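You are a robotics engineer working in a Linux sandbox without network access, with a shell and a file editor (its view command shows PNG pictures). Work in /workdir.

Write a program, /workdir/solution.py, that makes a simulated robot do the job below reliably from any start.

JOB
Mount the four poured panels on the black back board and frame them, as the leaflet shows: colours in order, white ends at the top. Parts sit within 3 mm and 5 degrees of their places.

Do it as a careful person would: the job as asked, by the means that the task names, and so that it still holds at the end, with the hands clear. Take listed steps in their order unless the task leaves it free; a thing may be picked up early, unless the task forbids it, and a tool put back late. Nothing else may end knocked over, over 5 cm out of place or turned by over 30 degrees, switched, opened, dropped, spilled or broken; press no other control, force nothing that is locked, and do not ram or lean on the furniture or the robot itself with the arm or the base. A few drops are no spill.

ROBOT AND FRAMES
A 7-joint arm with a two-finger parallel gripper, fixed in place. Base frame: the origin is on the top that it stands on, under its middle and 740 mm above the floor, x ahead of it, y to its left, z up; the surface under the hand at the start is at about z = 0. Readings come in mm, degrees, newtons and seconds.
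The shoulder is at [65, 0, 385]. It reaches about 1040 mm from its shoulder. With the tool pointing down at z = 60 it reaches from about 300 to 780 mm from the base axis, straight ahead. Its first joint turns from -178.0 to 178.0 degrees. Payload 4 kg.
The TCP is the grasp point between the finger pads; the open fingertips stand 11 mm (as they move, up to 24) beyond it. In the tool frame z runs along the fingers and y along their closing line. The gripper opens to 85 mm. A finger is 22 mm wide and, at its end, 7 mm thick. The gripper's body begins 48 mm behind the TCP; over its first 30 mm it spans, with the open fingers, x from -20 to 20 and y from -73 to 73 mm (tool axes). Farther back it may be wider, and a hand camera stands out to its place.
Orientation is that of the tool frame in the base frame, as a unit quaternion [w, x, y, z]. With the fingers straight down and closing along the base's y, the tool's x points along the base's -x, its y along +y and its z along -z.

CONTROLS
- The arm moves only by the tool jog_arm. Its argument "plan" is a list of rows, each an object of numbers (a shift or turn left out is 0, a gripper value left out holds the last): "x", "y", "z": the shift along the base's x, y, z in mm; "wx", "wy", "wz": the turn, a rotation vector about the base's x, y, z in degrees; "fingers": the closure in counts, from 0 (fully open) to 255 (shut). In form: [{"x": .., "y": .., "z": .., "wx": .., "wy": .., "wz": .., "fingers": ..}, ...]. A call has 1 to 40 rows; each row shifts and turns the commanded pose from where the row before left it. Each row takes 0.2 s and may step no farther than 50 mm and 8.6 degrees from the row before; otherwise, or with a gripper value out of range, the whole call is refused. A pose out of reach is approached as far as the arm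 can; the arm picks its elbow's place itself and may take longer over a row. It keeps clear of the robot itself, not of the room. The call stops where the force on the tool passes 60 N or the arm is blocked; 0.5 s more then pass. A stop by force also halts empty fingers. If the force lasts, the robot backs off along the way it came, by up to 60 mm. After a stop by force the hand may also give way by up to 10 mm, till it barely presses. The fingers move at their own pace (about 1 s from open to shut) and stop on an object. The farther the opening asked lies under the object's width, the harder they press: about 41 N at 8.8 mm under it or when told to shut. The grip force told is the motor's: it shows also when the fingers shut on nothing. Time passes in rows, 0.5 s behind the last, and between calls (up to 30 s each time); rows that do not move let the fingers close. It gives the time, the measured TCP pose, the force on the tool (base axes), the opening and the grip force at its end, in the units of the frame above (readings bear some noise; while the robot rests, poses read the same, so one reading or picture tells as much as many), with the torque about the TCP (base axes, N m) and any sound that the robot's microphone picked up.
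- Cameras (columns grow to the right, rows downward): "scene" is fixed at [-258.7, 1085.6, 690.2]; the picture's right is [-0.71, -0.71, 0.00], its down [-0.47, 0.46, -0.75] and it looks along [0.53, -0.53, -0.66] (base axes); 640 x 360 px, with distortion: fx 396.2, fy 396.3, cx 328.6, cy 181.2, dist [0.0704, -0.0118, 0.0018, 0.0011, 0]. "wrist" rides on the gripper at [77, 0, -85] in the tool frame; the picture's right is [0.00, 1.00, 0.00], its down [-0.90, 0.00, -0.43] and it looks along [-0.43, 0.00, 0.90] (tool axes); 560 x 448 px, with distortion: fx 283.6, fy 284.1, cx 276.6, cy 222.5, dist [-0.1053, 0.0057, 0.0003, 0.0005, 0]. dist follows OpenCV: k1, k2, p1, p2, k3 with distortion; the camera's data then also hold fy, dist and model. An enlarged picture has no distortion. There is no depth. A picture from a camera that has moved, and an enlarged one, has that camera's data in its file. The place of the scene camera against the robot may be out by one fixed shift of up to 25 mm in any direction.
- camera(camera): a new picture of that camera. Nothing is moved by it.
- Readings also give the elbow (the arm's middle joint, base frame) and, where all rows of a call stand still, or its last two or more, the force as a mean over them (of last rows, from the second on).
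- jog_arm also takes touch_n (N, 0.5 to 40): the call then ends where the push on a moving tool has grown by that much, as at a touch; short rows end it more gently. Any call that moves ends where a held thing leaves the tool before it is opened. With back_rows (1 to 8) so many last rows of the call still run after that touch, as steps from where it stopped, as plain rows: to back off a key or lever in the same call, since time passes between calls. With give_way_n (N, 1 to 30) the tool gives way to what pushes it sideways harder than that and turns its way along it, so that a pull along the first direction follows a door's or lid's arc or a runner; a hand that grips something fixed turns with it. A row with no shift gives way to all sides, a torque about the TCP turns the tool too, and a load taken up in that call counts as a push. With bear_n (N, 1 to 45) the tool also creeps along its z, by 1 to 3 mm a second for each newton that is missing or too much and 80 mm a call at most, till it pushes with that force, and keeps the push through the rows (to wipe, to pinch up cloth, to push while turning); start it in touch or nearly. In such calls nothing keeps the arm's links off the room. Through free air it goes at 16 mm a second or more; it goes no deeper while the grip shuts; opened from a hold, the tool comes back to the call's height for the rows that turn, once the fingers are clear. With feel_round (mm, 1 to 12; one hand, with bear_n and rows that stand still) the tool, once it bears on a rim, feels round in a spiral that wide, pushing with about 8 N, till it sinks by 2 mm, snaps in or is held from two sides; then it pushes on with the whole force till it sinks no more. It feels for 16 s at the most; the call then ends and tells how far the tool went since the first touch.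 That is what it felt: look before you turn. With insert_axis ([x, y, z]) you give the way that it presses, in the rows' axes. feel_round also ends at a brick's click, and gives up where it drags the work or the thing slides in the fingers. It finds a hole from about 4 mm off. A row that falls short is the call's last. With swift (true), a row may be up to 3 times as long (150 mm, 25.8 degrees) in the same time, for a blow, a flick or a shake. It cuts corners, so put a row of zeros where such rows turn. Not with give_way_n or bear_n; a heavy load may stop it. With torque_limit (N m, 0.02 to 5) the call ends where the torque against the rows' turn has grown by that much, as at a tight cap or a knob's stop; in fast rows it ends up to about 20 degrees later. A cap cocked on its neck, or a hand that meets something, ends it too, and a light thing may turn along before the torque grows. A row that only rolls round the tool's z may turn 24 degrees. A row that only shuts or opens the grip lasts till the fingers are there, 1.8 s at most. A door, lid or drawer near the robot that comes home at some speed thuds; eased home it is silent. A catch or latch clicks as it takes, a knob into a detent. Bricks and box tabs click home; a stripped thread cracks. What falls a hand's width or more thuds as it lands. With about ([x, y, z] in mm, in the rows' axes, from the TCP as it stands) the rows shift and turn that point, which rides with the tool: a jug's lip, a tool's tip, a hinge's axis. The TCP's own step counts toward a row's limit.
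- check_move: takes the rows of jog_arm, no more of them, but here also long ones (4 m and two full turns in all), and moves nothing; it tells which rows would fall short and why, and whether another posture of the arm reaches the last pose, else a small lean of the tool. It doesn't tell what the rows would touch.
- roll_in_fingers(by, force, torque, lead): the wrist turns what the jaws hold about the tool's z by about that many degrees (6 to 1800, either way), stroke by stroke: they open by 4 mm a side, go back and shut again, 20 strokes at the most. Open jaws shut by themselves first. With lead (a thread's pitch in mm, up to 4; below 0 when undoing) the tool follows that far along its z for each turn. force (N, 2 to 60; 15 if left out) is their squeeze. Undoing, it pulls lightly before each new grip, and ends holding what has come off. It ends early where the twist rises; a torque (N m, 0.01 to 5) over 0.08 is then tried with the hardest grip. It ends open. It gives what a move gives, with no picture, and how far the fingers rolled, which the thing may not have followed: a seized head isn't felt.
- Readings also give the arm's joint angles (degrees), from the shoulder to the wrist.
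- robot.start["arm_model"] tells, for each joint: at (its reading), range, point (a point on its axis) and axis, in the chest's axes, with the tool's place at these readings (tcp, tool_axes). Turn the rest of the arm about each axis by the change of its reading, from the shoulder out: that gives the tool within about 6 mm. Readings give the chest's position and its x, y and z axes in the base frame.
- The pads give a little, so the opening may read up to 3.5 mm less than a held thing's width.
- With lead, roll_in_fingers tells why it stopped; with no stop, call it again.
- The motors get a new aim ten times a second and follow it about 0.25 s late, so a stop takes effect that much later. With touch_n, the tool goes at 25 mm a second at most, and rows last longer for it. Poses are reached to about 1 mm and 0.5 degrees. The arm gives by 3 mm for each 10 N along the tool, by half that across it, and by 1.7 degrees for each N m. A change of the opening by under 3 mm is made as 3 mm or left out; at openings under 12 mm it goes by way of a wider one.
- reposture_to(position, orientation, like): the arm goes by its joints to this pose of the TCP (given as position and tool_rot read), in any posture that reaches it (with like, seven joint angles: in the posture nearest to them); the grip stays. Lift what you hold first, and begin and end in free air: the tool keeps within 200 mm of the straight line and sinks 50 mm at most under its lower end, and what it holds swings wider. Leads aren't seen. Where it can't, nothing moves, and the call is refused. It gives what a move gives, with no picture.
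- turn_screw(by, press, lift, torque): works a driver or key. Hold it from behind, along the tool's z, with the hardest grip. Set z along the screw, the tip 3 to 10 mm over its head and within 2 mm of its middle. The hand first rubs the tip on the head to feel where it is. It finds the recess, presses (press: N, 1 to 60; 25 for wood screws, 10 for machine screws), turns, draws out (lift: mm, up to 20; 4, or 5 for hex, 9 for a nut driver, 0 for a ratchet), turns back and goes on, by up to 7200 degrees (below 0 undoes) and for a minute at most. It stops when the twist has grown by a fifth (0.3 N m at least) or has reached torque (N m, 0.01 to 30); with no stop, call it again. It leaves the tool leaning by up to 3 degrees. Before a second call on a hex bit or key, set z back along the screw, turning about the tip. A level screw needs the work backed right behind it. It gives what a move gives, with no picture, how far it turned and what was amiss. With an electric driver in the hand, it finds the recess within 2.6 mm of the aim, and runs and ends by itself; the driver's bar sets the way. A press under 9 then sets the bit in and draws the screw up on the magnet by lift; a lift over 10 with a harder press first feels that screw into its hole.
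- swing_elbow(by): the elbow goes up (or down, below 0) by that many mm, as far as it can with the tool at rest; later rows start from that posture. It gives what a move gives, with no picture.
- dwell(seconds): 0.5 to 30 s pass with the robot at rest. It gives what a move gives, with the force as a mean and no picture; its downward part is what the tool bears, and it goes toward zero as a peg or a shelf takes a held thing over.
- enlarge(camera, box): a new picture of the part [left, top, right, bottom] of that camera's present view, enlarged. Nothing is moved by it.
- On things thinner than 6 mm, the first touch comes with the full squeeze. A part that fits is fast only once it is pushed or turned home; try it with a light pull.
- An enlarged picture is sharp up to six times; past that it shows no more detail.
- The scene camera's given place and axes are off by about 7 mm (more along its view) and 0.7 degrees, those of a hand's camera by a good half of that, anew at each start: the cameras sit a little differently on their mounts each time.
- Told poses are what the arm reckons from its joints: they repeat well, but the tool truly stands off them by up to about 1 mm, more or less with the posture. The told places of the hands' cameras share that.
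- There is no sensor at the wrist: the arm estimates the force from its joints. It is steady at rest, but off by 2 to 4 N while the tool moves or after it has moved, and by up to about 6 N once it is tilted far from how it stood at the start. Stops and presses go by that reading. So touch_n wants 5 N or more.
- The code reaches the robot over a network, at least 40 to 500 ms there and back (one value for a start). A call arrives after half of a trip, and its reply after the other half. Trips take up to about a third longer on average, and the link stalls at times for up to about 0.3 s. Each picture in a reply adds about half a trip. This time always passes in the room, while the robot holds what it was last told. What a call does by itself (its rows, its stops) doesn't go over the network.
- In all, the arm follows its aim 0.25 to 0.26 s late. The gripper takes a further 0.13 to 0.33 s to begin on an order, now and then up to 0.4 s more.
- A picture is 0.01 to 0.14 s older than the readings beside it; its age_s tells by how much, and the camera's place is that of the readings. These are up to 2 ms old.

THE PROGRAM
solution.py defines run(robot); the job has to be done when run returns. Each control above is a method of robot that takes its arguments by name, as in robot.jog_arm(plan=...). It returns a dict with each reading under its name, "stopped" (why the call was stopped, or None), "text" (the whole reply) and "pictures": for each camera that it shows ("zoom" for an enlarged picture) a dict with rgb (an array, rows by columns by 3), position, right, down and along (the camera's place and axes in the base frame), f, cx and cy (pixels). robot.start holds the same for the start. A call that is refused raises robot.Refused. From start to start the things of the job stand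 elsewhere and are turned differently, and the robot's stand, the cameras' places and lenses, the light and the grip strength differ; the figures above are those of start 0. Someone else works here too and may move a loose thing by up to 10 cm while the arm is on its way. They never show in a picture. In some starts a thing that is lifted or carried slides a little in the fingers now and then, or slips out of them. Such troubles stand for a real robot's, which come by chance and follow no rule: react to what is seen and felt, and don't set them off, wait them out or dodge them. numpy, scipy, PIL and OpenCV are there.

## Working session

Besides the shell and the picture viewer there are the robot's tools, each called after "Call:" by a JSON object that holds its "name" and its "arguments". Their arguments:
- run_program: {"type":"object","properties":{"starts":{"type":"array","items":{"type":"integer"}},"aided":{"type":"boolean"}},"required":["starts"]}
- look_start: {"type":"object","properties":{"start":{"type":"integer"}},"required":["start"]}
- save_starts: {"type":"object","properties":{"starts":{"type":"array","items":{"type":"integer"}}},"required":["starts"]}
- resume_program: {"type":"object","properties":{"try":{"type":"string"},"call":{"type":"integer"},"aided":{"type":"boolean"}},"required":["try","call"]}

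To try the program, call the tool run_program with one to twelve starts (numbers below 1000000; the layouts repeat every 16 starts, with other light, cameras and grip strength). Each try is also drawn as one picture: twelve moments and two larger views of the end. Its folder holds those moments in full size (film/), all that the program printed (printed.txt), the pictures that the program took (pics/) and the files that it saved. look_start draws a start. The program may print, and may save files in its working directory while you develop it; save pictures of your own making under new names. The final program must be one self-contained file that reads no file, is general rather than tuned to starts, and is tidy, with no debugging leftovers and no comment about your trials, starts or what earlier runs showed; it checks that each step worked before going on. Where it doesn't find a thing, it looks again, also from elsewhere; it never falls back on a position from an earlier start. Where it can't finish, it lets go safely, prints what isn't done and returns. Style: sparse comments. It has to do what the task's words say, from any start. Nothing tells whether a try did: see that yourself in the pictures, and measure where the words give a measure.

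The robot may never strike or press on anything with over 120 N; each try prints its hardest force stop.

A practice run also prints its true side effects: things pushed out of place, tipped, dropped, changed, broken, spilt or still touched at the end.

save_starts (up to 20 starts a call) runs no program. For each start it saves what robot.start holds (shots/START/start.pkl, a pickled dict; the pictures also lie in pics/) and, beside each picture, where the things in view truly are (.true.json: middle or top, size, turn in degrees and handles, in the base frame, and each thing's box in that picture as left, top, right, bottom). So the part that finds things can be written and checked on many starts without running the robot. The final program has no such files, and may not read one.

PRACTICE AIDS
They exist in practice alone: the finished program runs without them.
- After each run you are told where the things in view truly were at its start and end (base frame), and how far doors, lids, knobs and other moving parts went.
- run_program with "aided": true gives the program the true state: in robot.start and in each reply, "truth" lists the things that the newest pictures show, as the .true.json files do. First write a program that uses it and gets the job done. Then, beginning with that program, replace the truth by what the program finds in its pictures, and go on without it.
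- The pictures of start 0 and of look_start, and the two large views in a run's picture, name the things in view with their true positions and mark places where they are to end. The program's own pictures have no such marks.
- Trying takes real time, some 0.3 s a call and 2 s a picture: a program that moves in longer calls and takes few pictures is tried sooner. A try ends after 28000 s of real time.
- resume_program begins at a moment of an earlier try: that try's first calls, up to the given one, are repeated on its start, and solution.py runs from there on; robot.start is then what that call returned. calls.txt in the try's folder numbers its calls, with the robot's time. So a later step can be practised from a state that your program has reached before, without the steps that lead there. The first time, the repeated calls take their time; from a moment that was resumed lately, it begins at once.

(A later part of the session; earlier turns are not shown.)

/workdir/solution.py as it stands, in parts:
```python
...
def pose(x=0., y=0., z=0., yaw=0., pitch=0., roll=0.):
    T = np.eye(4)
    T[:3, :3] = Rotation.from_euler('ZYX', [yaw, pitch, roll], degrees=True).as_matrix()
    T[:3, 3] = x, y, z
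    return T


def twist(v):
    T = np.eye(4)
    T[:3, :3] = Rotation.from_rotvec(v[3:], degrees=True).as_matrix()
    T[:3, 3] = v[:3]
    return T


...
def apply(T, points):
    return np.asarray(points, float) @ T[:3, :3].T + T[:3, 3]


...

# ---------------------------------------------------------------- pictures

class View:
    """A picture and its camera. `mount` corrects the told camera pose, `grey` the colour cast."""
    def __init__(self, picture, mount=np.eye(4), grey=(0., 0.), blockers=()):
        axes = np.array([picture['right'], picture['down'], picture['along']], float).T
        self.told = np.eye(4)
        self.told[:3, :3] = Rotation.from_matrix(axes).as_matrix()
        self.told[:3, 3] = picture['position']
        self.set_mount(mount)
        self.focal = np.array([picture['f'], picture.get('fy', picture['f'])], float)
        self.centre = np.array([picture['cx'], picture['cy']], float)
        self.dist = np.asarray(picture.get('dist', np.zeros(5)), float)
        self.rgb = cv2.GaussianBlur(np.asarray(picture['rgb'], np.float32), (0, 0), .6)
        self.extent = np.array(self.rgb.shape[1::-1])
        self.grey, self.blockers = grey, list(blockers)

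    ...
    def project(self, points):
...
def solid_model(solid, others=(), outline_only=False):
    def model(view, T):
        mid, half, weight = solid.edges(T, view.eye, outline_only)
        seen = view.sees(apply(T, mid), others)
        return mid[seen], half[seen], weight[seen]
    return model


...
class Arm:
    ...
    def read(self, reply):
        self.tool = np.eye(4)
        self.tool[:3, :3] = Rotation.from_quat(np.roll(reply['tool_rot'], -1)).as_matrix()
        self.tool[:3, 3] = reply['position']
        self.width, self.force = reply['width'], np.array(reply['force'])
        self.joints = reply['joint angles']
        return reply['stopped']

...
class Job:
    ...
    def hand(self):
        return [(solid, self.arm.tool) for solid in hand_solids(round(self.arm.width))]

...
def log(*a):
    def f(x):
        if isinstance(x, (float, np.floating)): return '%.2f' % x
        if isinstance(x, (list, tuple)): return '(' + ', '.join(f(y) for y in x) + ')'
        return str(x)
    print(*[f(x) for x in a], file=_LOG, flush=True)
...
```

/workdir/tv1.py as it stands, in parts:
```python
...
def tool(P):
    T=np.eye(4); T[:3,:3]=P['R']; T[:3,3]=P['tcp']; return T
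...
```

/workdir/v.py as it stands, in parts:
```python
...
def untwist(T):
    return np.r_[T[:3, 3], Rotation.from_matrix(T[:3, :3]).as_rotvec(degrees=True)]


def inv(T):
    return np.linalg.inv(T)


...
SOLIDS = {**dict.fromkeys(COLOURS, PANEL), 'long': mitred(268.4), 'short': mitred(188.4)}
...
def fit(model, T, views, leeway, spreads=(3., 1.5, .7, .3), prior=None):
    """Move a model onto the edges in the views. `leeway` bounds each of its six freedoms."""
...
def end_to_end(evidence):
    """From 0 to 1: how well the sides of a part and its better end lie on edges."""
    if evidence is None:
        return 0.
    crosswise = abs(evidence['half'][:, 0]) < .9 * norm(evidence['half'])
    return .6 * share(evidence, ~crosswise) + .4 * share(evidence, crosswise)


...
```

Call:
{"name": "run_program", "arguments": {"starts": [2,6,8]}}

```text
start 2: the program ran to its end; ended at 333 s after 248 calls; force stops 0; side effects: none; picture: runs/009_start2/film.png
truly, at the start (base frame, mm): black back board middle [495.0, 123.0, 10.0], turned 134.0 degrees; long oak rail middle [802.0, -83.0, 20.0], turned -136.0 degrees; long oak rail middle [684.0, -48.0, 20.0], turned -135.0 degrees; short oak rail middle [723.0, -86.0, 20.0], turned 45.0 degrees; short oak rail middle [646.0, -10.0, 20.0], turned -135.0 degrees; teal poured panel middle [187.0, 373.0, 17.0], turned 165.0 degrees; purple poured panel middle [455.0, 356.0, 17.0], turned -64.0 degrees; pink poured panel middle [324.0, 477.0, 17.0], turned -32.0 degrees; gold poured panel middle [310.0, 262.0, 17.0], turned 59.0 degrees; panel board middle [300.0, 336.0, 5.0], turned 135.0 degrees; rail board middle [704.0, -67.0, 5.0], turned 135.0 degrees; picture leaflet middle [356.0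, -171.0, 133.0], turned 139.0 degrees
truly, at the end (base frame, mm): black back board middle [496.0, 121.0, 10.0], turned 134.0 degrees; long oak rail middle [558.0, 182.0, 22.0], turned 134.0 degrees; long oak rail middle [434.0, 61.0, 22.0], turned -46.0 degrees; short oak rail middle [407.0, 213.0, 22.0], turned -136.0 degrees; short oak rail middle [585.0, 31.0, 22.0], turned 44.0 degrees; teal poured panel middle [554.0, 61.0, 19.0], turned 134.0 degrees; purple poured panel middle [515.0, 101.0, 19.0], turned 134.0 degrees; pink poured panel middle [476.0, 141.0, 19.0], turned 134.0 degrees; gold poured panel middle [437.0, 181.0, 19.0], turned 134.0 degrees; panel board middle [300.0, 336.0, 5.0], turned 135.0 degrees; picture leaflet middle [356.0, -171.0, 133.0], turned 139.0 degrees
truly, parts that move: gold bottle lid turns from 0 (shut) to 150 (open) degrees: 0 at the start, 0 to 0 on the way, 0 at the end; berry bottle lid turns from 0 (shut) to 150 (open) degrees: 0 at the start, 0 to 0 on the way, 0 at the end

start 6: the program ran to its end; ended at 40 s after 26 calls; force stops 0; side effects: none; picture: runs/009_start6/film.png
truly, at the start (base frame, mm): black back board middle [492.0, 202.0, 10.0], turned -148.0 degrees; long oak rail middle [805.0, -27.0, 20.0], turned -151.0 degrees; long oak rail middle [671.0, 36.0, 20.0], turned -132.0 degrees; short oak rail middle [711.0, -1.0, 20.0], turned 48.0 degrees; short oak rail middle [631.0, 72.0, 20.0], turned -132.0 degrees; teal poured panel middle [166.0, 391.0, 17.0], turned -14.0 degrees; purple poured panel middle [444.0, 422.0, 17.0], turned -33.0 degrees; pink poured panel middle [312.0, 548.0, 17.0], turned -22.0 degrees; gold poured panel middle [292.0, 317.0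, 17.0], turned 141.0 degrees; picture leaflet middle [367.0, -112.0, 133.0], turned 146.0 degrees; rail board middle [691.0, 17.0, 5.0], turned 138.0 degrees
truly, at the end (base frame, mm): black back board middle [492.0, 202.0, 10.0], turned -148.0 degrees; long oak rail middle [805.0, -27.0, 20.0], turned -151.0 degrees; long oak rail middle [671.0, 36.0, 20.0], turned -132.0 degrees; short oak rail middle [711.0, -1.0, 20.0], turned 48.0 degrees; short oak rail middle [631.0, 72.0, 20.0], turned -132.0 degrees; teal poured panel middle [166.0, 391.0, 17.0], turned -14.0 degrees; purple poured panel middle [444.0, 422.0, 17.0], turned -33.0 degrees; pink poured panel middle [312.0, 548.0, 17.0], turned -22.0 degrees; gold poured panel middle [292.0, 317.0, 17.0], turned 141.0 degrees; medium pump middle [-178.0, 319.0, 237.0], slid to -0.0 (shut 0.0, open 18.0); pump collar middle [-166.0, 308.0, 199.0], turned -135.0 degrees; pouring medium bottle middle [-166.0, 308.0, 113.0], turned -135.0 degrees; clean stir stick middle [-46.0, 394.0, 99.0], turned 36.0 degrees; clean stir stick middle [-85.0, 411.0, 99.0], turned -87.0 degrees; clean stir stick middle [-50.0, 436.0, 99.0], turned 156.0 degrees; stick pot middle [-60.0, 414.0, 65.0], turned -135.0 degrees
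truly, parts that move: gold bottle lid turns from 0 (shut) to 150 (open) degrees: 0 at the start, 0 to 0 on the way, 0 at the end; medium pump slides from 0 (shut) to 18 (open) mm: -0 at the start, -0 to -0 on the way, -0 at the end
Traceback (most recent call last):
  File "solution.py", line 1268, in run
    try: _run(rec)
         ~~~~^^^^^
  File "solution.py", line 1229, in run
    job.get_bearings()
    ~~~~~~~~~~~~~~~~^^
  File "solution.py", line 863, in get_bearings
    raise Trouble('the back board was not found')
<run_path>.Trouble: the back board was not found

start 8: the program ran to its end; ended at 49 s after 26 calls; force stops 0; side effects: none; picture: runs/009_start8/film.png
truly, at the start (base frame, mm): black back board middle [311.0, 447.0, 10.0], turned -175.0 degrees; long oak rail middle [676.0, 500.0, 20.0], turned -90.0 degrees; long oak rail middle [568.0, 500.0, 20.0], turned -90.0 degrees; short oak rail middle [622.0, 500.0, 20.0], turned 90.0 degrees; short oak rail middle [496.0, 494.0, 20.0], turned -90.0 degrees; teal poured panel middle [-23.0, 419.0, 17.0], turned 2.0 degrees; purple poured panel middle [112.0, 636.0, 17.0], turned 66.0 degrees; pink poured panel middle [-44.0, 563.0, 17.0], turned 108.0 degrees; gold poured panel middle [47.0, 420.0, 17.0], turned 5.0 degrees; panel board middle [24.0, 501.0, 5.0], turned -178.0 degrees; picture leaflet middle [402.0, 203.0, 133.0], turned 175.0 degrees; rail board middle [595.0, 500.0, 5.0], turned 180.0 degrees
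truly, at the end (base frame, mm): black back board middle [311.0, 447.0, 10.0], turned -175.0 degrees; long oak rail middle [676.0, 500.0, 20.0], turned -90.0 degrees; long oak rail middle [568.0, 500.0, 20.0], turned -90.0 degrees; short oak rail middle [622.0, 500.0, 20.0], turned 90.0 degrees; short oak rail middle [496.0, 494.0, 20.0], turned -90.0 degrees; teal poured panel middle [-23.0, 419.0, 17.0], turned 2.0 degrees; purple poured panel middle [112.0, 636.0, 17.0], turned 66.0 degrees; pink poured panel middle [-44.0, 563.0, 17.0], turned 108.0 degrees; gold poured panel middle [47.0, 420.0, 17.0], turned 5.0 degrees; medium pump middle [-252.0, 100.0, 237.0], slid to -0.0 (shut 0.0, open 18.0); pump collar middle [-235.0, 100.0, 199.0], turned -90.0 degrees; clean stir stick middle [-211.0, 246.0, 99.0], turned 80.0 degrees; clean stir stick middle [-243.0, 273.0, 99.0], turned -159.0 degrees; clean stir stick middle [-251.0, 231.0, 99.0], turned -42.0 degrees; stick pot middle [-235.0, 250.0, 65.0], turned -90.0 degrees; pouring medium bottle middle [-235.0, 100.0, 113.0], turned -90.0 degrees
truly, parts that move: gold bottle lid turns from 0 (shut) to 150 (open) degrees: 0 at the start, 0 to 0 on the way, 0 at the end; medium pump slides from 0 (shut) to 18 (open) mm: -0 at the start, -0 to -0 on the way, -0 at the end
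Traceback (most recent call last):
  File "solution.py", line 1268, in run
    try: _run(rec)
         ~~~~^^^^^
  File "solution.py", line 1229, in run
    job.get_bearings()
    ~~~~~~~~~~~~~~~~^^
  File "solution.py", line 863, in get_bearings
    raise Trouble('the back board was not found')
<run_path>.Trouble: the back board was not found
```

```bash
cd /workdir; cut -c1-200 runs/009_start6/log.txt | head -48; echo; cut -c1-210 runs/009_start2/log.txt | sed -n '/=====/,$p' | head -75
```

```text
   #1 camera scene
   #2 jog 3  t 1.30 [472.8, 88.1, 310.5] F [0.3, -0.1, -0.7] w 85.20 0.10 J [-24, 31, -55, 97, 28, 65, 141] Ez 746  
locate_board (([469.15 187.62], 33, 0.97), ([443.26 152.37], 122, 0.45), ([469.15 187.61], 33, 0.97), ([512.94 225.32], 128, 0.22), ([469.14 187.61], 33, 0.97))
locate_board (([469.15 187.62], 33, 0.97), ([443.21 152.44], 122, 0.45), ([512.44 224.98], 128, 0.22), ([469.14 187.61], 33, 0.97), ([469.15 187.59], 33, 0.97), ([469.14 187.62], 33, 0.97))
leaflet 0.27 [392.15 -65.39] 55.00 trays ([670.17  -0.12], [279.87 398.79])
travel room 202 (0.00, 0.00, (0, 1))
   #3 jog 8  t 4.40 [475.6, 178.2, 289.4] F [-0.2, -2.7, 1.8] w 85.20 0.10 J [-1, 31, -38, 94, 21, 61, 82] Ez 746  
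   #4 camera wrist
locate_board (([489.6  201.87], 32, 0.49), ([487.81 203.07], 33, 0.45), ([513.53 231.09], 122, 0.30), ([487.67 192.74], 27, 0.22), ([488.84 217.1 ], 44, 0.15), ([449.17 186.79], 141, 0.23))
travel room 118 (0.00, 0.00, (0, 1))
   #5 jog 11  t 7.50 [425.3, 365.9, 347.9] F [0.1, -1.3, 2.0] w 85.20 0.00 J [34, 32, -18, 75, 10, 74, -8] Ez 740  
   #6 camera wrist
locate_board (([492.3  205.48], 32, 0.70), ([502.37 226.07], 15, 0.15), ([471.12 167.19], 141, 0.30), ([534.9  237.58], 135, 0.33), ([479.74 217.22], 41, 0.17), ([478.16 171.3 ], 138, 0.33))
   #7 camera scene
locate_board (([469.05 187.8 ], 33, 0.94), ([469.04 187.79], 33, 0.94), ([481.92 214.62], 13, 0.23), ([513.44 226.52], 140, 0.28), ([444.49 227.36], 31, 0.38))
leaflet 0.26 [416.3  -44.52] 56.00 trays ([303.02 416.66], [752.04  45.62])
travel room 123 (0.00, 0.00, (0, 1))
   #8 jog 16  t 12.60 [488.9, 216.6, 290.0] F [-0.6, 1.0, 1.6] w 85.20 0.10 J [34, 29, 11, 90, -6, 60, -95] Ez 751  
   #9 camera wrist
locate_board (([492.44 201.03], 32, 0.50), ([531.09 225.55], 32, 0.32), ([463.62 238.27], 40, 0.23), ([533.83 224.43], 137, 0.30), ([459.39 178.17], 122, 0.31), ([459.9  169.54], 127, 0.15))
travel room 118 (0.00, 0.00, (0, 1))
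   #10 jog 12  t 16.00 [568.8, 90.3, 347.8] F [-1.0, 0.3, 0.5] w 85.20 0.00 J [6, 30, -6, 75, 3, 73, -2] Ez 746  
   #11 camera wrist
locate_board (([490.9  200.76], 32, 0.57), ([490.89 200.76], 32, 0.57), ([455.79 189.12], 122, 0.51), ([520.03 250.18], 134, 0.21), ([520.5  214.08], 72, 0.12), ([417.71 192.83], 122, 0.20))
   #12 camera scene
locate_board (([469.16 187.6 ], 33, 0.97), ([518.68 226.31], 135, 0.29), ([449.19 143.04], 122, 0.54), ([504.9  177.47], 61, 0.27), ([469.16 187.59], 33, 0.97), ([469.15 187.6 ], 33, 0.97))
leaflet 0.26 [414.9  -49.24] 56.00 trays ([684.85  12.67], [301.61 411.94])
travel room 127 (0.00, 0.00, (0, 1))
   #13 jog 12  t 19.90 [487.4, 212.7, 289.3] F [1.1, -0.7, 1.3] w 85.20 0.00 J [34, 28, 12, 90, -6, 60, -95] Ez 751  
   #14 camera wrist
locate_board (([492.35 200.66], 32, 0.49), ([496.05 217.17], 46, 0.11), ([478.83 207.12], 41, 0.16), ([531.01 221.03], 138, 0.31), ([531.19 225.19], 32, 0.33), ([453.93 178.57], 143, 0.24))
travel room 118 (0.00, 0.00, (0, 1))
   #15 jog 21  t 25.20 [149.0, 510.6, 349.6] F [1.0, -1.5, 0.7] w 85.20 0.10 J [64, 34, -28, 74, 16, 76, -12] Ez 734  
   #16 camera wrist
locate_board ()
   #17 camera scene
travel room 19 (0.00, 0.00, (0, 1))
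   #18 jog 22  t 30.40 [529.7, -218.3, 346.9] F [-0.1, 0.4, 1.4] w 85.20 0.10 J [-17, 31, 13, 75, -7, 74, 5] Ez 744  
   #19 camera wrist
locate_board ()
   #20 camera scene
travel room 26 (0.00, 0.00, (0, 1))
   #21 jog 26  t 36.90 [-157.8, 470.0, 349.4] F [-1.4, -1.7, 2.0] w 85.20 0.10 J [86, 41, -55, 74, 33, 80, -25] Ez 704  
   #22 camera wrist
locate_board ()
   #23 camera scene
travel room -0 (0.00, 0.00, (0, 1))
   #24 jog 27  t 39.90 [-46.3, 253.8, 349.5] F [-0.2, -0.2, 1.2] w 85.20 0.10 J [35, 18, -93, 116, 20, 65, -63] Ez 785  {'out of reach, approached as far as the arm can': "row 7 (row 7: the arm would 

===== teal
   #18 jog 1  t 25.60 [296.1, 326.8, 304.8] F [0.7, -0.2, -1.9] w 85.20 0.10 J [36, 21, -23, 102, 10, 58, -10] Ez 778  
travel room 103 (0.00, 0.00, (0, 1))
   #19 jog 6  t 27.40 [169.2, 343.2, 190.3] F [1.3, -0.6, -1.8] w 85.20 0.10 J [53, 28, -24, 119, 20, 35, -20] Ez 754  
   #20 camera wrist
stock ((teal, 0.84, [187. 374.  17.]), (teal, 0.43, [200. 421.  11.]), (purple, 0.31, [420. 293.   4.]), (pink, 0.21, [276. 454.   8.]), (gold, 0.79, [311. 263.  17.]), (gold, 0.44, [348. 235.   7.]))
   #21 enlarge (237, 52, 319, 228)
find teal grade 0.84 [186.96 374.15  18.06] yaw -104.9 slope 1.2
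grasp True (180.00, 0.00, 0.00, 0.00, 0.00, 3.00) opening 56.50 cost 11 slack 122 roll 4 margin 122
travel room 110 (0.00, 0.00, (0, 1))
   #22 jog 3  t 29.40 [187.1, 373.8, 119.9] F [2.4, 0.7, -2.7] w 85.20 0.00 J [57, 40, -19, 116, 26, 27, -20] Ez 706  
   #23 jog 1  t 30.80 [187.5, 374.2, 119.6] F [1.4, -1.0, -2.6] w 56.40 0.20 J [57, 40, -19, 115, 26, 27, -20] Ez 705  
   #24 camera wrist
hover [-0.23 -0.15  0.2   0.05 -0.31  0.02] share 0.89 0.91
   #25 jog 4  t 32.20 [186.5, 373.9, 56.6] F [0.8, -1.1, -3.3] w 56.40 0.10 J [62, 48, -12, 116, 30, 18, -24] Ez 664  
   #26 jog 6 {'touch_n': 8} t 34.00 [187.2, 374.6, 34.5] F [0.1, -1.4, -2.9] w 56.40 0.10 J [64, 51, -10, 115, 31, 15, -25] Ez 647  
at grasp [ 0.24  0.25  0.21 -0.02  0.02 -0.06]
   #27 jog 1  t 35.90 [187.3, 375.0, 34.7] F [0.8, -1.3, -2.5] w 42.00 27.90 J [64, 51, -10, 115, 31, 15, -25] Ez 647  
   #28 jog 5  t 37.40 [187.3, 374.9, 70.4] F [0.1, 1.1, -4.0] w 42.00 27.70 J [60, 47, -14, 116, 31, 20, -25] Ez 673  
   #29 camera wrist
hold 0.83 1 [ 0.46 -0.25  0.46  0.24  0.08  0.05] grip [-0.46 -0.25 17.07]
travel room 94 (0.00, 0.00, (0, 1))
   #30 jog 19  t 41.90 [554.7, 63.3, 70.6] F [0.7, 1.4, -3.9] w 42.00 27.90 J [-5, 54, -21, 95, 29, 36, 12] Ez 631  
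   #31 camera wrist
hold 0.88 1 [ 0.47 -0.24 -0.23  0.07  0.16 -0.16] grip [-0.93 -0.49 17.29]
fit_board [ 0.2  -0.03  0.34  0.02 -0.03 -0.01] share 0.96 pegs 0.93 n 94
   #32 jog 2  t 42.90 [553.9, 64.5, 70.1] F [2.8, 1.6, -1.9] w 42.00 27.50 J [-6, 54, -21, 94, 29, 36, 13] Ez 631  
   #33 jog 5  t 44.50 [555.1, 62.7, 48.2] F [2.2, -0.5, -3.3] w 42.00 27.30 J [-5, 56, -20, 94, 30, 34, 12] Ez 617  
   #34 camera wrist
hold 0.94 1 [ 0.02  0.01  0.26 -0.02 -0.12  0.03] grip [-0.94 -0.49 17.03]
fit_board [ 0.09 -0.03  0.3   0.04 -0.05 -0.  ] share 0.95 pegs 0.93 n 89
miss [-0.62  0.8  -0.53 -0.54  0.71 -0.36]
   #35 jog 2  t 45.60 [554.5, 63.7, 47.9] F [-0.6, 0.1, -2.0] w 42.00 27.80 J [-4, 56, -19, 94, 30, 34, 12] Ez 617  
   #36 camera wrist
hold 0.94 1 [-0.27  0.21  0.03 -0.02 -0.    0.01] grip [-0.67 -0.28 17.  ]
fit_board [ 0.07 -0.13  0.37  0.02 -0.05  0.01] share 0.96 pegs 0.94 n 89
miss [-0.12 -0.17  0.01 -0.48  0.2  -0.23]
   #37 jog 2  t 46.70 [554.5, 63.7, 47.7] F [1.0, -1.0, -3.1] w 42.00 27.10 J [-4, 56, -19, 94, 30, 34, 12] Ez 617  
   #38 camera wrist
hold 0.94 1 [ 0.27  0.    0.21 -0.05  0.13 -0.03] grip [-0.94 -0.28 16.78]
fit_board [ 0.06  0.26  0.59  0.04 -0.07 -0.  ] share 0.96 pegs 0.94 n 89
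miss [-0.36  0.16  0.19 -0.25  0.04 -0.06]
   #39 jog 13 {'touch_n': 6} t 49.60 [554.1, 63.6, 36.9] F [0.2, -0.4, -3.7] w 42.00 27.30 J [-4, 58, -18, 94, 30, 32, 11] Ez 610 stopped in row 11: the force on the tool changed by as much as was asked; the co
push 6 True height 1.1
   #40 jog 1  t 50.70 [554.1, 63.9, 37.1] F [1.9, -0.9, -3.2] w 48.50 0.10 J [-4, 58, -19, 94, 30, 32, 11] Ez 610  
   #41 jog 4  t 52.10 [554.0, 63.2, 109.7] F [0.7, -0.8, -2.7] w 48.00 0.10 J [-7, 50, -23, 94, 27, 40, 14] Ez 656  
travel room 199 (0.00, 0.00, (0, 1))
   #42 jog 6  t 53.90 [519.9, 59.9, 190.2] F [0.5, 1.5, -4.7] w 48.00 0.10 J [-3, 37, -16, 100, 13, 44, -12] Ez 721  
   #43 camera wrist
fit_board [-0.39  0.11  0.22 -0.04 -0.02 -0.03] share 0.96 pegs 0.94 n 205
mounted teal [-0.16 -0.11  0.02 -0.83 -0.57  0.02] share 0.97
===== purple
   #44 jog 1  t 55.50 [520.1, 59.8, 190.1] F [0.5, 1.5, -4.7] w 85.20 0.10 J [-3, 37, -16, 99, 14, 44, -12] Ez 721  
travel room 184 (0.00, 0.00, (0, 1))
   #45 jog 9  t 58.00 [434.5, 335.3, 203.4] F [0.7, -0.6, -2.7] w 85.20 0.10 J [26, 41, -24, 90, 20, 52, -16] Ez 702  
   #46 camera wrist
stock ((purple, 0.83, [455. 356.  16.]), (purple, 0.45, [410. 334.  17.]), (pink, 0.87, [323. 478.  16.]), (pink, 0.46, [301. 454.   7.]), (gold, 0.85, [310. 262.  16.]), (gold, 0.50, [332. 246.  13.]))
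   #47 enlarge (221, 57, 327, 229)
find purple grade 0.89 [454.8  355.78  15.27] yaw 26.0 slope 1.8
grasp True (0.00, 0.00, 0.00, 0.00, 0.00, 3.00) opening 56.50 cost 30 slack 170 roll -16 margin 170
travel room 169 (0.00, 0.00, (0, 1))
   #48 jog 4  t 60.10 [455.5, 355.9, 119.2] F [1.5, -0.2, -2.9] w 85.20 0.00 J [31, 50, -17, 87, 18, 44, -30] Ez 651  
   #49 jog 1  t 61.50 [455.5, 355.8, 119.1] F [2.8, -0.5, -2.2] w 55.90 0.00 J [31, 50, -17, 87, 18, 44, -30] Ez 651  
   #50 camera wrist
hover [0.03 0.03 0.06 0.15 0.24 0.05] share 0.88 0.94
   #51 jog 4  t 63.00 [454.6, 356.3, 57.1] F [0.5, 1.3, -3.3] w 56.40 0.10 J [33, 57, -14, 87, 20, 38, -31] Ez 613  
   #52 jog 6 {'touch_n': 8} t 64.70 [455.0, 356.3, 34.2] F [0.9, 1.7, -4.3] w 55.90 0.10 J [33, 59, -14, 87, 22, 36, -33] Ez 597  
at grasp [ 0.22 -0.23  0.36 -0.2  -0.06 -0.09]
   #53 jog 1  t 66.60 [455.4, 355.7, 35.1] F [0.9, -1.4, -2.8] w 42.00 27.80 J [32, 59, -15, 87, 22, 35, -33] Ez 599  
   #54 jog 5  t 68.10 [455.5, 355.9, 70.5] F [0.9, -1.2, -4.4] w 42.00 27.80 J [32, 55, -16, 87, 21, 39, -32] Ez 622  
   #55 camera wrist
hold 0.88 1 [-0.26 -0.04 -0.71 -0.06  0.34 -0.05] grip [-0.26  0.04 18.23]
travel room 137 (0.00, 0.00, (0, 1))
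   #56 jog 22  t 73.20 [514.6, 104.1, 70.0] F [0.7, 0.9, -2.2] w 42.00 27.20 J [26, 50, 20, 103, -31, 32, -121] Ez 648  
   #57 camera wrist
```

View /workdir/runs/009_start2/film.png

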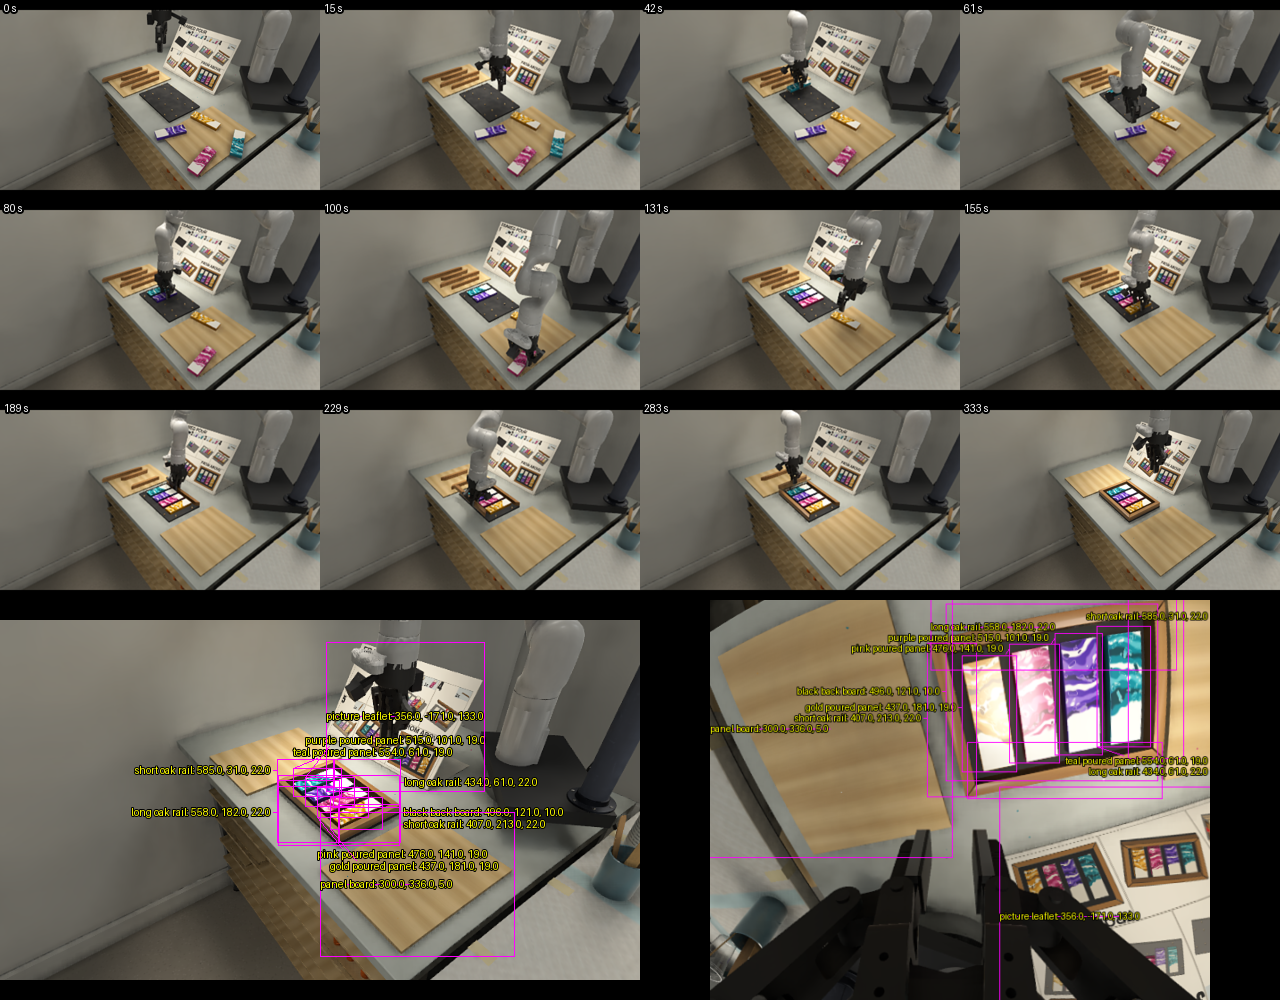

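```bash
cd /workdir; grep -E '^(=====|find|grasp|push|miss|mounted|TROUBLE|cpu|cal|board|set_down|hover|at grasp)' runs/009_start2/log.txt | cut -c1-130; echo; cut -c1-170 runs/009_start2/log.txt | awk '/===== short/{n++} n==2' | grep -v camera | head -60; ls -la runs/009_start2 | head; grep -E '^(locate|cal)' runs/009_start8/log.txt | cut -c1-100 | head
```

```text
cal view 0.98 0.98
cal view 0.96 0.97
cal view 0.12 0.28
cal view 0.97 0.97
cal error 0.07
board [495.09 123.37] 134.07 mount [ 3.69 -1.21 -6.44  0.23 -0.09  0.27] grey (0.05, 0.06)
===== teal
find teal grade 0.84 [186.96 374.15  18.06] yaw -104.9 slope 1.2
grasp True (180.00, 0.00, 0.00, 0.00, 0.00, 3.00) opening 56.50 cost 11 slack 122 roll 4 margin 122
hover [-0.23 -0.15  0.2   0.05 -0.31  0.02] share 0.89 0.91
at grasp [ 0.24  0.25  0.21 -0.02  0.02 -0.06]
miss [-0.62  0.8  -0.53 -0.54  0.71 -0.36]
miss [-0.12 -0.17  0.01 -0.48  0.2  -0.23]
miss [-0.36  0.16  0.19 -0.25  0.04 -0.06]
push 6 True height 1.1
mounted teal [-0.16 -0.11  0.02 -0.83 -0.57  0.02] share 0.97
===== purple
find purple grade 0.89 [454.8  355.78  15.27] yaw 26.0 slope 1.8
grasp True (0.00, 0.00, 0.00, 0.00, 0.00, 3.00) opening 56.50 cost 30 slack 170 roll -16 margin 170
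hover [0.03 0.03 0.06 0.15 0.24 0.05] share 0.88 0.94
at grasp [ 0.22 -0.23  0.36 -0.2  -0.06 -0.09]
miss [-0.7  -0.01  1.09 -0.63 -0.09  0.82]
miss [-0.39  0.01 -0.87 -0.34 -0.04 -0.52]
push 6 True height 1.0
mounted purple [-0.08  0.2  -0.06 -0.46 -0.59  0.06] share 0.97
===== pink
find pink grade 0.82 [324.48 477.54  16.61] yaw 57.5 slope 1.9
grasp True (0.00, 0.00, 0.00, 0.00, 0.00, 3.00) opening 56.50 cost 37 slack 155 roll -3 margin 155
hover [-0.38  0.02  0.28 -0.88 -0.76  0.06] share 0.90 0.94
at grasp [ 0.23 -0.47 -0.07  0.18  0.03 -0.08]
miss [-0.09  0.3  -0.24 -0.04  0.25  0.13]
push 6 True height 1.6
push 12 True height 1.5
push 20 False height 1.4
mounted pink [-0.44  0.26  0.98 -0.13  0.37 -0.05] share 0.97
===== gold
find gold grade 0.82 [310.83 262.82  17.96] yaw 149.3 slope 4.1
grasp True (180.00, 0.00, 0.00, 0.00, 0.00, 3.00) opening 56.50 cost 13 slack 101 roll -80 margin 101
hover [-0.3   0.22 -1.4  -4.09 -3.94 -0.96] share 0.94 0.88
at grasp [ 0.22 -0.6  -0.2  -0.    0.12 -0.16]
miss [-0.46 -0.23  0.58 -0.61 -0.08  0.31]
miss [-0.69 -0.26 -0.18 -0.84 -0.12 -0.84]
miss [ 0.52  0.26  0.27  0.84 -0.07  0.6 ]
miss [-0.26 -0.11 -0.55 -0.4   0.04 -0.22]
miss [-0.11 -0.02  0.01 -0.27  0.14 -0.26]
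push 6 True height 1.2
push 12 True height 1.1
mounted gold [ 0.24 -0.25  1.55 -0.21  0.75  0.02] share 0.97
===== long
find long grade 0.79 [683.42 -46.2   18.97] yaw 45.2 slope 9.6
grasp True (180.00, 35.00, 0.00, 0.00, 0.00, 5.50) opening 30.60 cost 23 slack 51 roll -126 margin 51
hover [-1.6  -0.27  0.75 -2.27 -2.01 -0.04] share 0.87 0.85
at grasp [ 0.2   0.16  0.62  0.01 -0.1   0.11]
miss [-0.74  0.63  0.03 -0.66  0.71  0.04]
miss [ 0.57 -0.21  0.21  0.56 -0.22  0.49]
miss [-0.52 -0.4  -0.62 -0.48 -0.36 -0.98]
miss [ 0.04 -0.09  0.13  0.12 -0.01  0.57]
push 6 True height 2.2
push 12 True height 2.1
push 20 True height 2.1
mounted long [-0.35  0.97 -0.29  5.03 -0.16 -0.11] share 0.93
===== long
find long grade 0.77 [801.65 -83.39  20.28] yaw 44.4 slope 1.6
grasp True (180.00, 35.00, -10.00, 0.00, 0.00, 3.00) opening 30.60 cost 25 slack 11 roll -123 margin 11
hover [ 0.58  0.29 -2.42 -0.66 -0.93 -0.14] share 0.86 0.84
at grasp [ 0.59 -0.58 -0.12 -0.24  0.01 -0.08]
miss [-0.16 -0.29  0.54  0.45  0.29  0.21]
miss [ 0.07  0.19 -0.4  -0.36 -0.23 -0.59]
miss [ 0.29  0.22  0.8  -0.16 -0.22  0.57]
push 6 True height 9.8
push 12 True height 8.7
push 20 True height 7.8
miss [-1.15  0.52 -2.03 -0.93  0.72  0.3 ]
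miss [-0.39 -0.09 -0.38 -0.09  0.18  2.57]
miss [ 0.41  0.55 -0.21 -0.02  0.1  -3.22]
miss [-0.16  0.17  0.68 -0.52 -0.17  1.  ]
miss [ 0.29 -0.41 -0.3   0.85  0.13 -0.6 ]
push 6 True height 1.3
push 12 True height 1.4
push 20 False height 1.3
mounted long [ 0.32  0.66 -0.4   3.51  0.24  0.01] share 0.88
===== short
find short grade 0.78 [646.16  -9.61  19.5 ] yaw 45.2 slope 1.6
grasp True (180.00, 0.00, 0.00, 0.00, 0.00, 3.00) opening 30.60 cost 16 slack 116 roll -134 margin 116
hover [-0.51  0.1  -0.75 -0.17 -0.61 -0.09] share 0.87 0.81
at grasp [ 0.19  0.39  0.06 -0.2  -0.03  0.32]
miss [-1.99  1.32 -0.34 -2.44  1.77  0.63]
miss [-0.05  0.04  0.11  0.09 -0.11 -0.09]
push 6 True height 1.9
push 12 True height 0.9
mounted short [-0.87 -0.47 -0.65 -4.05 -0.28  0.06] share 0.94
===== short
find short grade 0.86 [722.62 -86.32  18.98] yaw -134.9 slope 0.5
grasp True (0.00, 0.00, 0.00, 0.00, 0.00, 3.00) opening 30.60 cost 15 slack 34 roll -128 margin 34
hover [ 0.39 -0.17 -1.    0.44  1.03 -0.15] share 0.89 0.77
at grasp [ 0.88 -0.02  0.02 -0.03 -0.02 -0.2 ]
miss [ 1.13 -2.    0.28  1.2  -2.07  0.46]
miss [-0.05 -0.23  0.4  -0.03 -0.25  0.61]
push 6 True height 1.7
push 12 True height 1.6
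push 20 True height 1.5
mounted short [-0.77  0.11  2.28  0.71  0.5   0.26] share 0.94
cpu 18.94

===== short
   #222 jog 1  t 297.20 [552.5, 29.0, 192.6] F [1.1, -1.9, -4.2] w 84.50 0.00 J [-16, 42, -31, 93, 26, 51, -22] Ez 695  
travel room 50 (0.00, 0.00, (0, 1))
   #223 jog 6  t 299.00 [693.6, -84.0, 208.0] F [0.4, -0.2, -1.5] w 84.50 0.00 J [-18, 58, -28, 54, 25, 73, -13] Ez 607  
stock ((short, 0.72, [723. -86.  19.]), (short, 0.57, [726. -82.  27.]))
   #225 enlarge (175, 63, 364, 216)
find short grade 0.86 [722.62 -86.32  18.98] yaw -134.9 slope 0.5
grasp True (0.00, 0.00, 0.00, 0.00, 0.00, 3.00) opening 30.60 cost 15 slack 34 roll -128 margin 34
travel room 34 (0.00, 0.00, (0, 1))
   #226 jog 17  t 303.40 [723.1, -85.1, 121.7] F [2.3, -1.1, -2.9] w 84.50 0.00 J [-7, 65, 0, 48, 0, 65, -127] Ez 560  
   #227 jog 1  t 305.20 [723.0, -85.3, 121.7] F [2.3, -1.1, -2.9] w 31.20 0.00 J [-7, 65, 0, 48, 0, 65, -127] Ez 560  
hover [ 0.39 -0.17 -1.    0.44  1.03 -0.15] share 0.89 0.77
   #229 jog 4  t 306.70 [722.2, -86.2, 57.6] F [1.0, 0.3, -2.2] w 31.20 0.00 J [-8, 70, -1, 50, 1, 58, -127] Ez 527  
   #230 jog 6 {'touch_n': 8} t 308.50 [721.8, -87.1, 36.1] F [3.1, 0.7, -3.0] w 31.20 0.00 J [-8, 72, 0, 50, 0, 57, -127] Ez 514  
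at grasp [ 0.88 -0.02  0.02 -0.03 -0.02 -0.2 ]
   #231 jog 1  t 309.80 [721.9, -87.1, 36.3] F [2.1, 1.2, -2.9] w 16.10 28.10 J [-7, 72, 0, 50, 0, 57, -128] Ez 513  
   #232 jog 5  t 311.40 [722.0, -87.3, 71.7] F [0.3, 0.5, -1.8] w 16.10 27.40 J [-7, 68, 0, 50, 0, 60, -127] Ez 535  
hold 0.82 1 [-0.59 -0.92  0.57 -0.03  0.18 -0.01] grip [-0.59  0.92 15.99]
travel room 53 (0.00, 0.00, (0, 1))
   #234 jog 24  t 316.90 [392.2, 230.7, 69.1] F [1.5, -0.6, -2.3] w 16.10 27.70 J [12, 51, -31, 114, 54, 29, -40] Ez 648  
hold 0.83 1 [-0.17  0.82  0.99  0.16 -0.76  0.04] grip [-0.75  0.1  14.99]
fit_board [-0.07 -0.29  1.07  0.03  0.04  0.05] share 0.84 pegs 0.60 n 122
   #236 jog 2  t 317.90 [407.0, 214.8, 68.8] F [0.7, -1.5, -3.3] w 16.10 27.80 J [9, 52, -33, 112, 54, 32, -36] Ez 643  
   #237 jog 5  t 319.50 [407.3, 215.4, 48.9] F [0.9, 0.2, -2.3] w 16.10 27.70 J [11, 54, -30, 112, 56, 30, -39] Ez 630  
hold 0.81 1 [ 0.05  0.26  0.35  0.18 -0.05  0.01] grip [-0.71 -0.17 14.64]
fit_board [-0.01 -0.06  1.15  0.01  0.01  0.06] share 0.83 pegs 0.00 n 91
miss [ 1.13 -2.    0.28  1.2  -2.07  0.46]
   #239 jog 2  t 320.60 [408.2, 213.8, 48.8] F [1.1, -0.4, -2.8] w 16.10 27.90 J [11, 54, -30, 112, 56, 30, -38] Ez 629  
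hold 0.81 1 [ 0.04 -0.1  -0.13  0.2   0.02 -0.04] grip [-0.66 -0.07 14.77]
fit_board [0.26 0.03 1.06 0.01 0.01 0.  ] share 0.83 pegs 0.00 n 87
miss [-0.05 -0.23  0.4  -0.03 -0.25  0.61]
   #241 jog 14 {'touch_n': 6} t 323.60 [408.2, 213.3, 38.5] F [2.3, -1.0, -2.8] w 16.10 27.70 J [12, 55, -28, 112, 58, 27, -40] Ez 624 stopped in row 11: the force on the
push 6 True height 1.7
   #242 jog 7 {'touch_n': 12} t 325.10 [408.4, 213.4, 38.4] F [1.2, -0.6, -2.3] w 16.10 27.40 J [12, 55, -28, 112, 58, 27, -40] Ez 625 stopped in row 5: the force on the 
push 12 True height 1.6
   #243 jog 7 {'touch_n': 20} t 327.40 [408.4, 213.4, 38.3] F [2.1, -0.9, -3.1] w 16.10 27.10 J [12, 55, -28, 112, 58, 27, -40] Ez 625 stopped in row 7: the force on the 
push 20 True height 1.5
   #244 jog 1  t 328.50 [407.2, 214.9, 38.0] F [0.1, 2.1, -2.3] w 21.60 0.20 J [12, 55, -28, 112, 58, 27, -40] Ez 625  
   #245 jog 4  t 329.90 [407.9, 212.7, 110.0] F [0.5, -1.0, -2.8] w 22.10 0.10 J [6, 47, -36, 112, 48, 36, -31] Ez 670  
travel room 118 (0.00, 0.00, (0, 1))
   #246 jog 4  t 331.30 [379.8, 196.8, 193.4] F [2.1, 0.6, -2.8] w 22.10 0.10 J [0, 35, -44, 115, 36, 43, -35] Ez 730  
fit_board [-0.29  0.24  0.34 -0.01 -0.01 -0.11] share 0.86 pegs 0.00 n 270
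mounted short [-0.77  0.11  2.28  0.71  0.5   0.26] share 0.94
   #248 jog 3  t 332.60 [380.1, 196.7, 249.9] F [1.1, -0.4, -1.7] w 22.10 0.00 J [-4, 29, -49, 112, 28, 51, -28] Ez 751  
cpu 18.94
total 31240
drwxr-xr-x  4 agent agent     4096 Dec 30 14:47 .
drwxr-xr-x 19 agent agent     4096 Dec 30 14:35 ..
-rw-r--r--  1 agent agent     4694 Jan  1  1970 calls.txt
drwxr-xr-x  2 agent agent     4096 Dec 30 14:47 film
-rw-r--r--  1 agent agent  1368817 Jan  1  1970 film.png
-rw-r--r--  1 agent agent    42594 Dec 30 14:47 log.txt
drwxr-xr-x  2 agent agent    12288 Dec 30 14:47 pics
-rw-r--r--  1 agent agent        0 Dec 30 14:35 printed.txt
-rw-r--r--  1 agent agent 30473985 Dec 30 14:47 rec.pkl
locate_board (([313.35 459.27], 5, 0.97), ([288.13 457.1 ], 5, 0.69), ([350.11 458.74], 92, 0.34))
locate_board (([313.36 459.27], 5, 0.97), ([288.12 457.1 ], 5, 0.69), ([248.34 462.73], 92, 0.43), (
locate_board (([317.45 445.8 ], 5, 0.49), ([294.5  450.99], 22, 0.19), ([249.48 450.47], 91, 0.27), 
locate_board (([314.87 443.28], 4, 0.59), ([288.23 441.83], 5, 0.45), ([376.13 430.91], 90, 0.21), (
locate_board (([313.33 459.3 ], 5, 0.97), ([288.09 457.08], 5, 0.69), ([359.59 454.84], 85, 0.36), (
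locate_board (([317.33 445.29], 5, 0.49), ([287.65 444.83], 4, 0.38), ([249.04 447.23], 91, 0.26), (
locate_board (([522.56 156.22], 171, 0.27))
locate_board (([308.24 445.81], 5, 0.80), ([282.1  443.61], 5, 0.51), ([376.5  431.05], 91, 0.45), (
locate_board (([313.26 459.37], 5, 0.97), ([288.22 457.15], 5, 0.69), ([351.72 446.83], 95, 0.33), (
locate_board (([317.28 445.63], 5, 0.49), ([287.23 445.01], 3, 0.41), ([249.66 445.05], 90, 0.28), (
```

```bash
cd /workdir
cat > h.py <<'E'
import re,sys,pickle
exec(open('/workdir/solution.py').read())
_LOG=sys.stdout
class Run:
    def __init__(s,d):
        s.d='runs/'+d; s.calls=pickle.load(open(s.d+'/rec.pkl','rb')); s.log=open(s.d+'/log.txt').read()
        m=re.search(r'^board \[(.*?)\] (\S+) mount \[(.*?)\] grey \((.*?)\)',s.log,re.M)
        if m:
            f=lambda t:np.array([float(x) for x in t.replace(',',' ').split()])
            s.board=pose(*f(m[1]),0,float(m[2])); s.mount=twist(f(m[3])); s.grey=tuple(f(m[4]))
        else: s.mount=np.eye(4); s.grey=(0,0)
    def reply(s,i):
        r=dict(s.calls[i][2])
        if r.get('pictures'): r['pictures']={k:dict(p,rgb=cv2.imdecode(p['rgb'],1)) for k,p in r['pictures'].items()}
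        return r
    def job(s,i):
        class R: start=s.reply(0)
        j=Job(R); j.mount,j.grey=s.mount,s.grey; j.board=getattr(s,'board',None)
        j.arm.read([c[2] for c in s.calls[:i+1] if 'position' in c[2]][-1]); return j
    def view(s,i):
        j=s.job(i); (k,p),=s.reply(i)['pictures'].items()
        return View(p,blockers=j.hand()) if k=='scene' else View(p,s.mount,s.grey,j.hand())
def draw(view,models,s=2,crop=None,gain=1.):
    im=cv2.resize(np.clip(view.rgb*gain,0,255).astype(np.uint8),None,fx=s,fy=s,interpolation=cv2.INTER_CUBIC)
    for (model,T),c in zip(models,[(0,255,0),(255,0,0),(0,255,255),(255,0,255)]*5):
        if isinstance(model,Solid): model=solid_model(model)
        mid,half,w=model(view,T)
        for m,h in zip(mid,half):
            a,b=((view.project(apply(T,[m-h*.3,m+h*.3]))+.5)*s-.5)*16
            cv2.line(im,tuple(a.astype(int)),tuple(b.astype(int)),c,1,cv2.LINE_AA,4)
    if crop: im=im[int(crop[1]*s):int(crop[3]*s),int(crop[0]*s):int(crop[2]*s)]
    return im
def side(ims,name='t1.png'):
    h=max(len(i) for i in ims); cv2.imwrite(name,np.hstack([np.pad(i,((0,h-len(i)),(0,4),(0,0))) for i in ims])[...,::-1])
E
cut -c1-150 runs/009_start2/log.txt | awk '/===== long/{n++} n==2' | grep -E 'hold|camera|push|fit_b|miss' | head -32
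```

```text
   #155 camera wrist
   #157 camera wrist
   #161 camera wrist
   #166 camera wrist
hold 0.63 19 [-0.47  0.7  -2.4  -0.05  1.92 -0.34] grip [-34.65   0.7   26.92]
   #168 camera wrist
hold 0.66 19 [-1.57 -0.71  1.46  0.02  0.36  0.07] grip [-33.41  -0.    25.16]
fit_board [ 1.85  0.32  0.73  0.04  0.11 -0.05] share 0.91 pegs 0.92 n 120
   #171 camera wrist
hold 0.66 19 [-0.61 -0.37  0.09  0.02  0.01  0.09] grip [-32.83  -0.38  24.94]
fit_board [ 0.03  0.06  0.74  0.    0.11 -0.03] share 0.91 pegs 0.88 n 78
miss [-0.16 -0.29  0.54  0.45  0.29  0.21]
   #173 camera wrist
hold 0.68 19 [ 0.09  0.2  -0.37  0.01 -0.1  -0.04] grip [-32.84  -0.18  25.32]
fit_board [-0.02 -0.2   0.76 -0.02  0.09  0.02] share 0.88 pegs 0.88 n 88
miss [ 0.07  0.19 -0.4  -0.36 -0.23 -0.59]
   #175 camera wrist
hold 0.68 19 [ 0.07 -0.1   0.22 -0.    0.14  0.  ] grip [-32.95  -0.28  25.12]
fit_board [0.06 0.23 0.72 0.01 0.1  0.03] share 0.92 pegs 0.88 n 76
miss [ 0.29  0.22  0.8  -0.16 -0.22  0.57]
push 6 True height 9.8
push 12 True height 8.7
push 20 True height 7.8
   #180 camera wrist
hold 0.78 1 [1.23 0.5  0.97 0.09 0.7  0.14] grip [-34.36   0.22  24.44]
fit_board [ 0.02 -0.31  0.81 -0.02  0.09 -0.04] share 0.88 pegs 0.88 n 90
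miss [-1.15  0.52 -2.03 -0.93  0.72  0.3 ]
   #182 camera wrist
hold 0.78 1 [-0.05 -0.07 -1.18  0.31  1.11 -0.11] grip [-34.04   0.15  25.58]
fit_board [-0.07  0.04  0.76  0.01  0.09  0.01] share 0.91 pegs 0.88 n 77
miss [-0.39 -0.09 -0.38 -0.09  0.18  2.57]
   #184 camera wrist
```

```bash
cd /workdir; cat > t.py <<'E'
from h import *
R=Run('009_start2')
ims=[]
for i in (175,180):
    j=R.job(i); v=R.view(i)
    best=None
    hold=pose(yaw=180)@pose(35)@pose(roll=180)@pose(pitch=-10); hold=pose(z=3-11+11*np.sin(np.radians(10)))@hold@pose(z=-24.2)
    T=j.arm.tool@inv(hold)
    T,e=fit(solid_model(SOLIDS['long']),T,[v],(6,1.5,3,.7,4,1),(2.,1.,.5,.3,.2))
    print(end_to_end(e),untwist(inv(j.arm.tool@inv(hold))@T))
    ims.append(draw(v,[(SOLIDS['long'],T)],3,(170,0,400,448)))
side(ims)
E
python3 t.py
```

```text
0.6283691978335204 [-1.1  -0.02  2.5   0.19 -0.84 -0.02]
0.7019458857343357 [-0.51  0.26  1.15 -0.14  1.88 -0.01]
```

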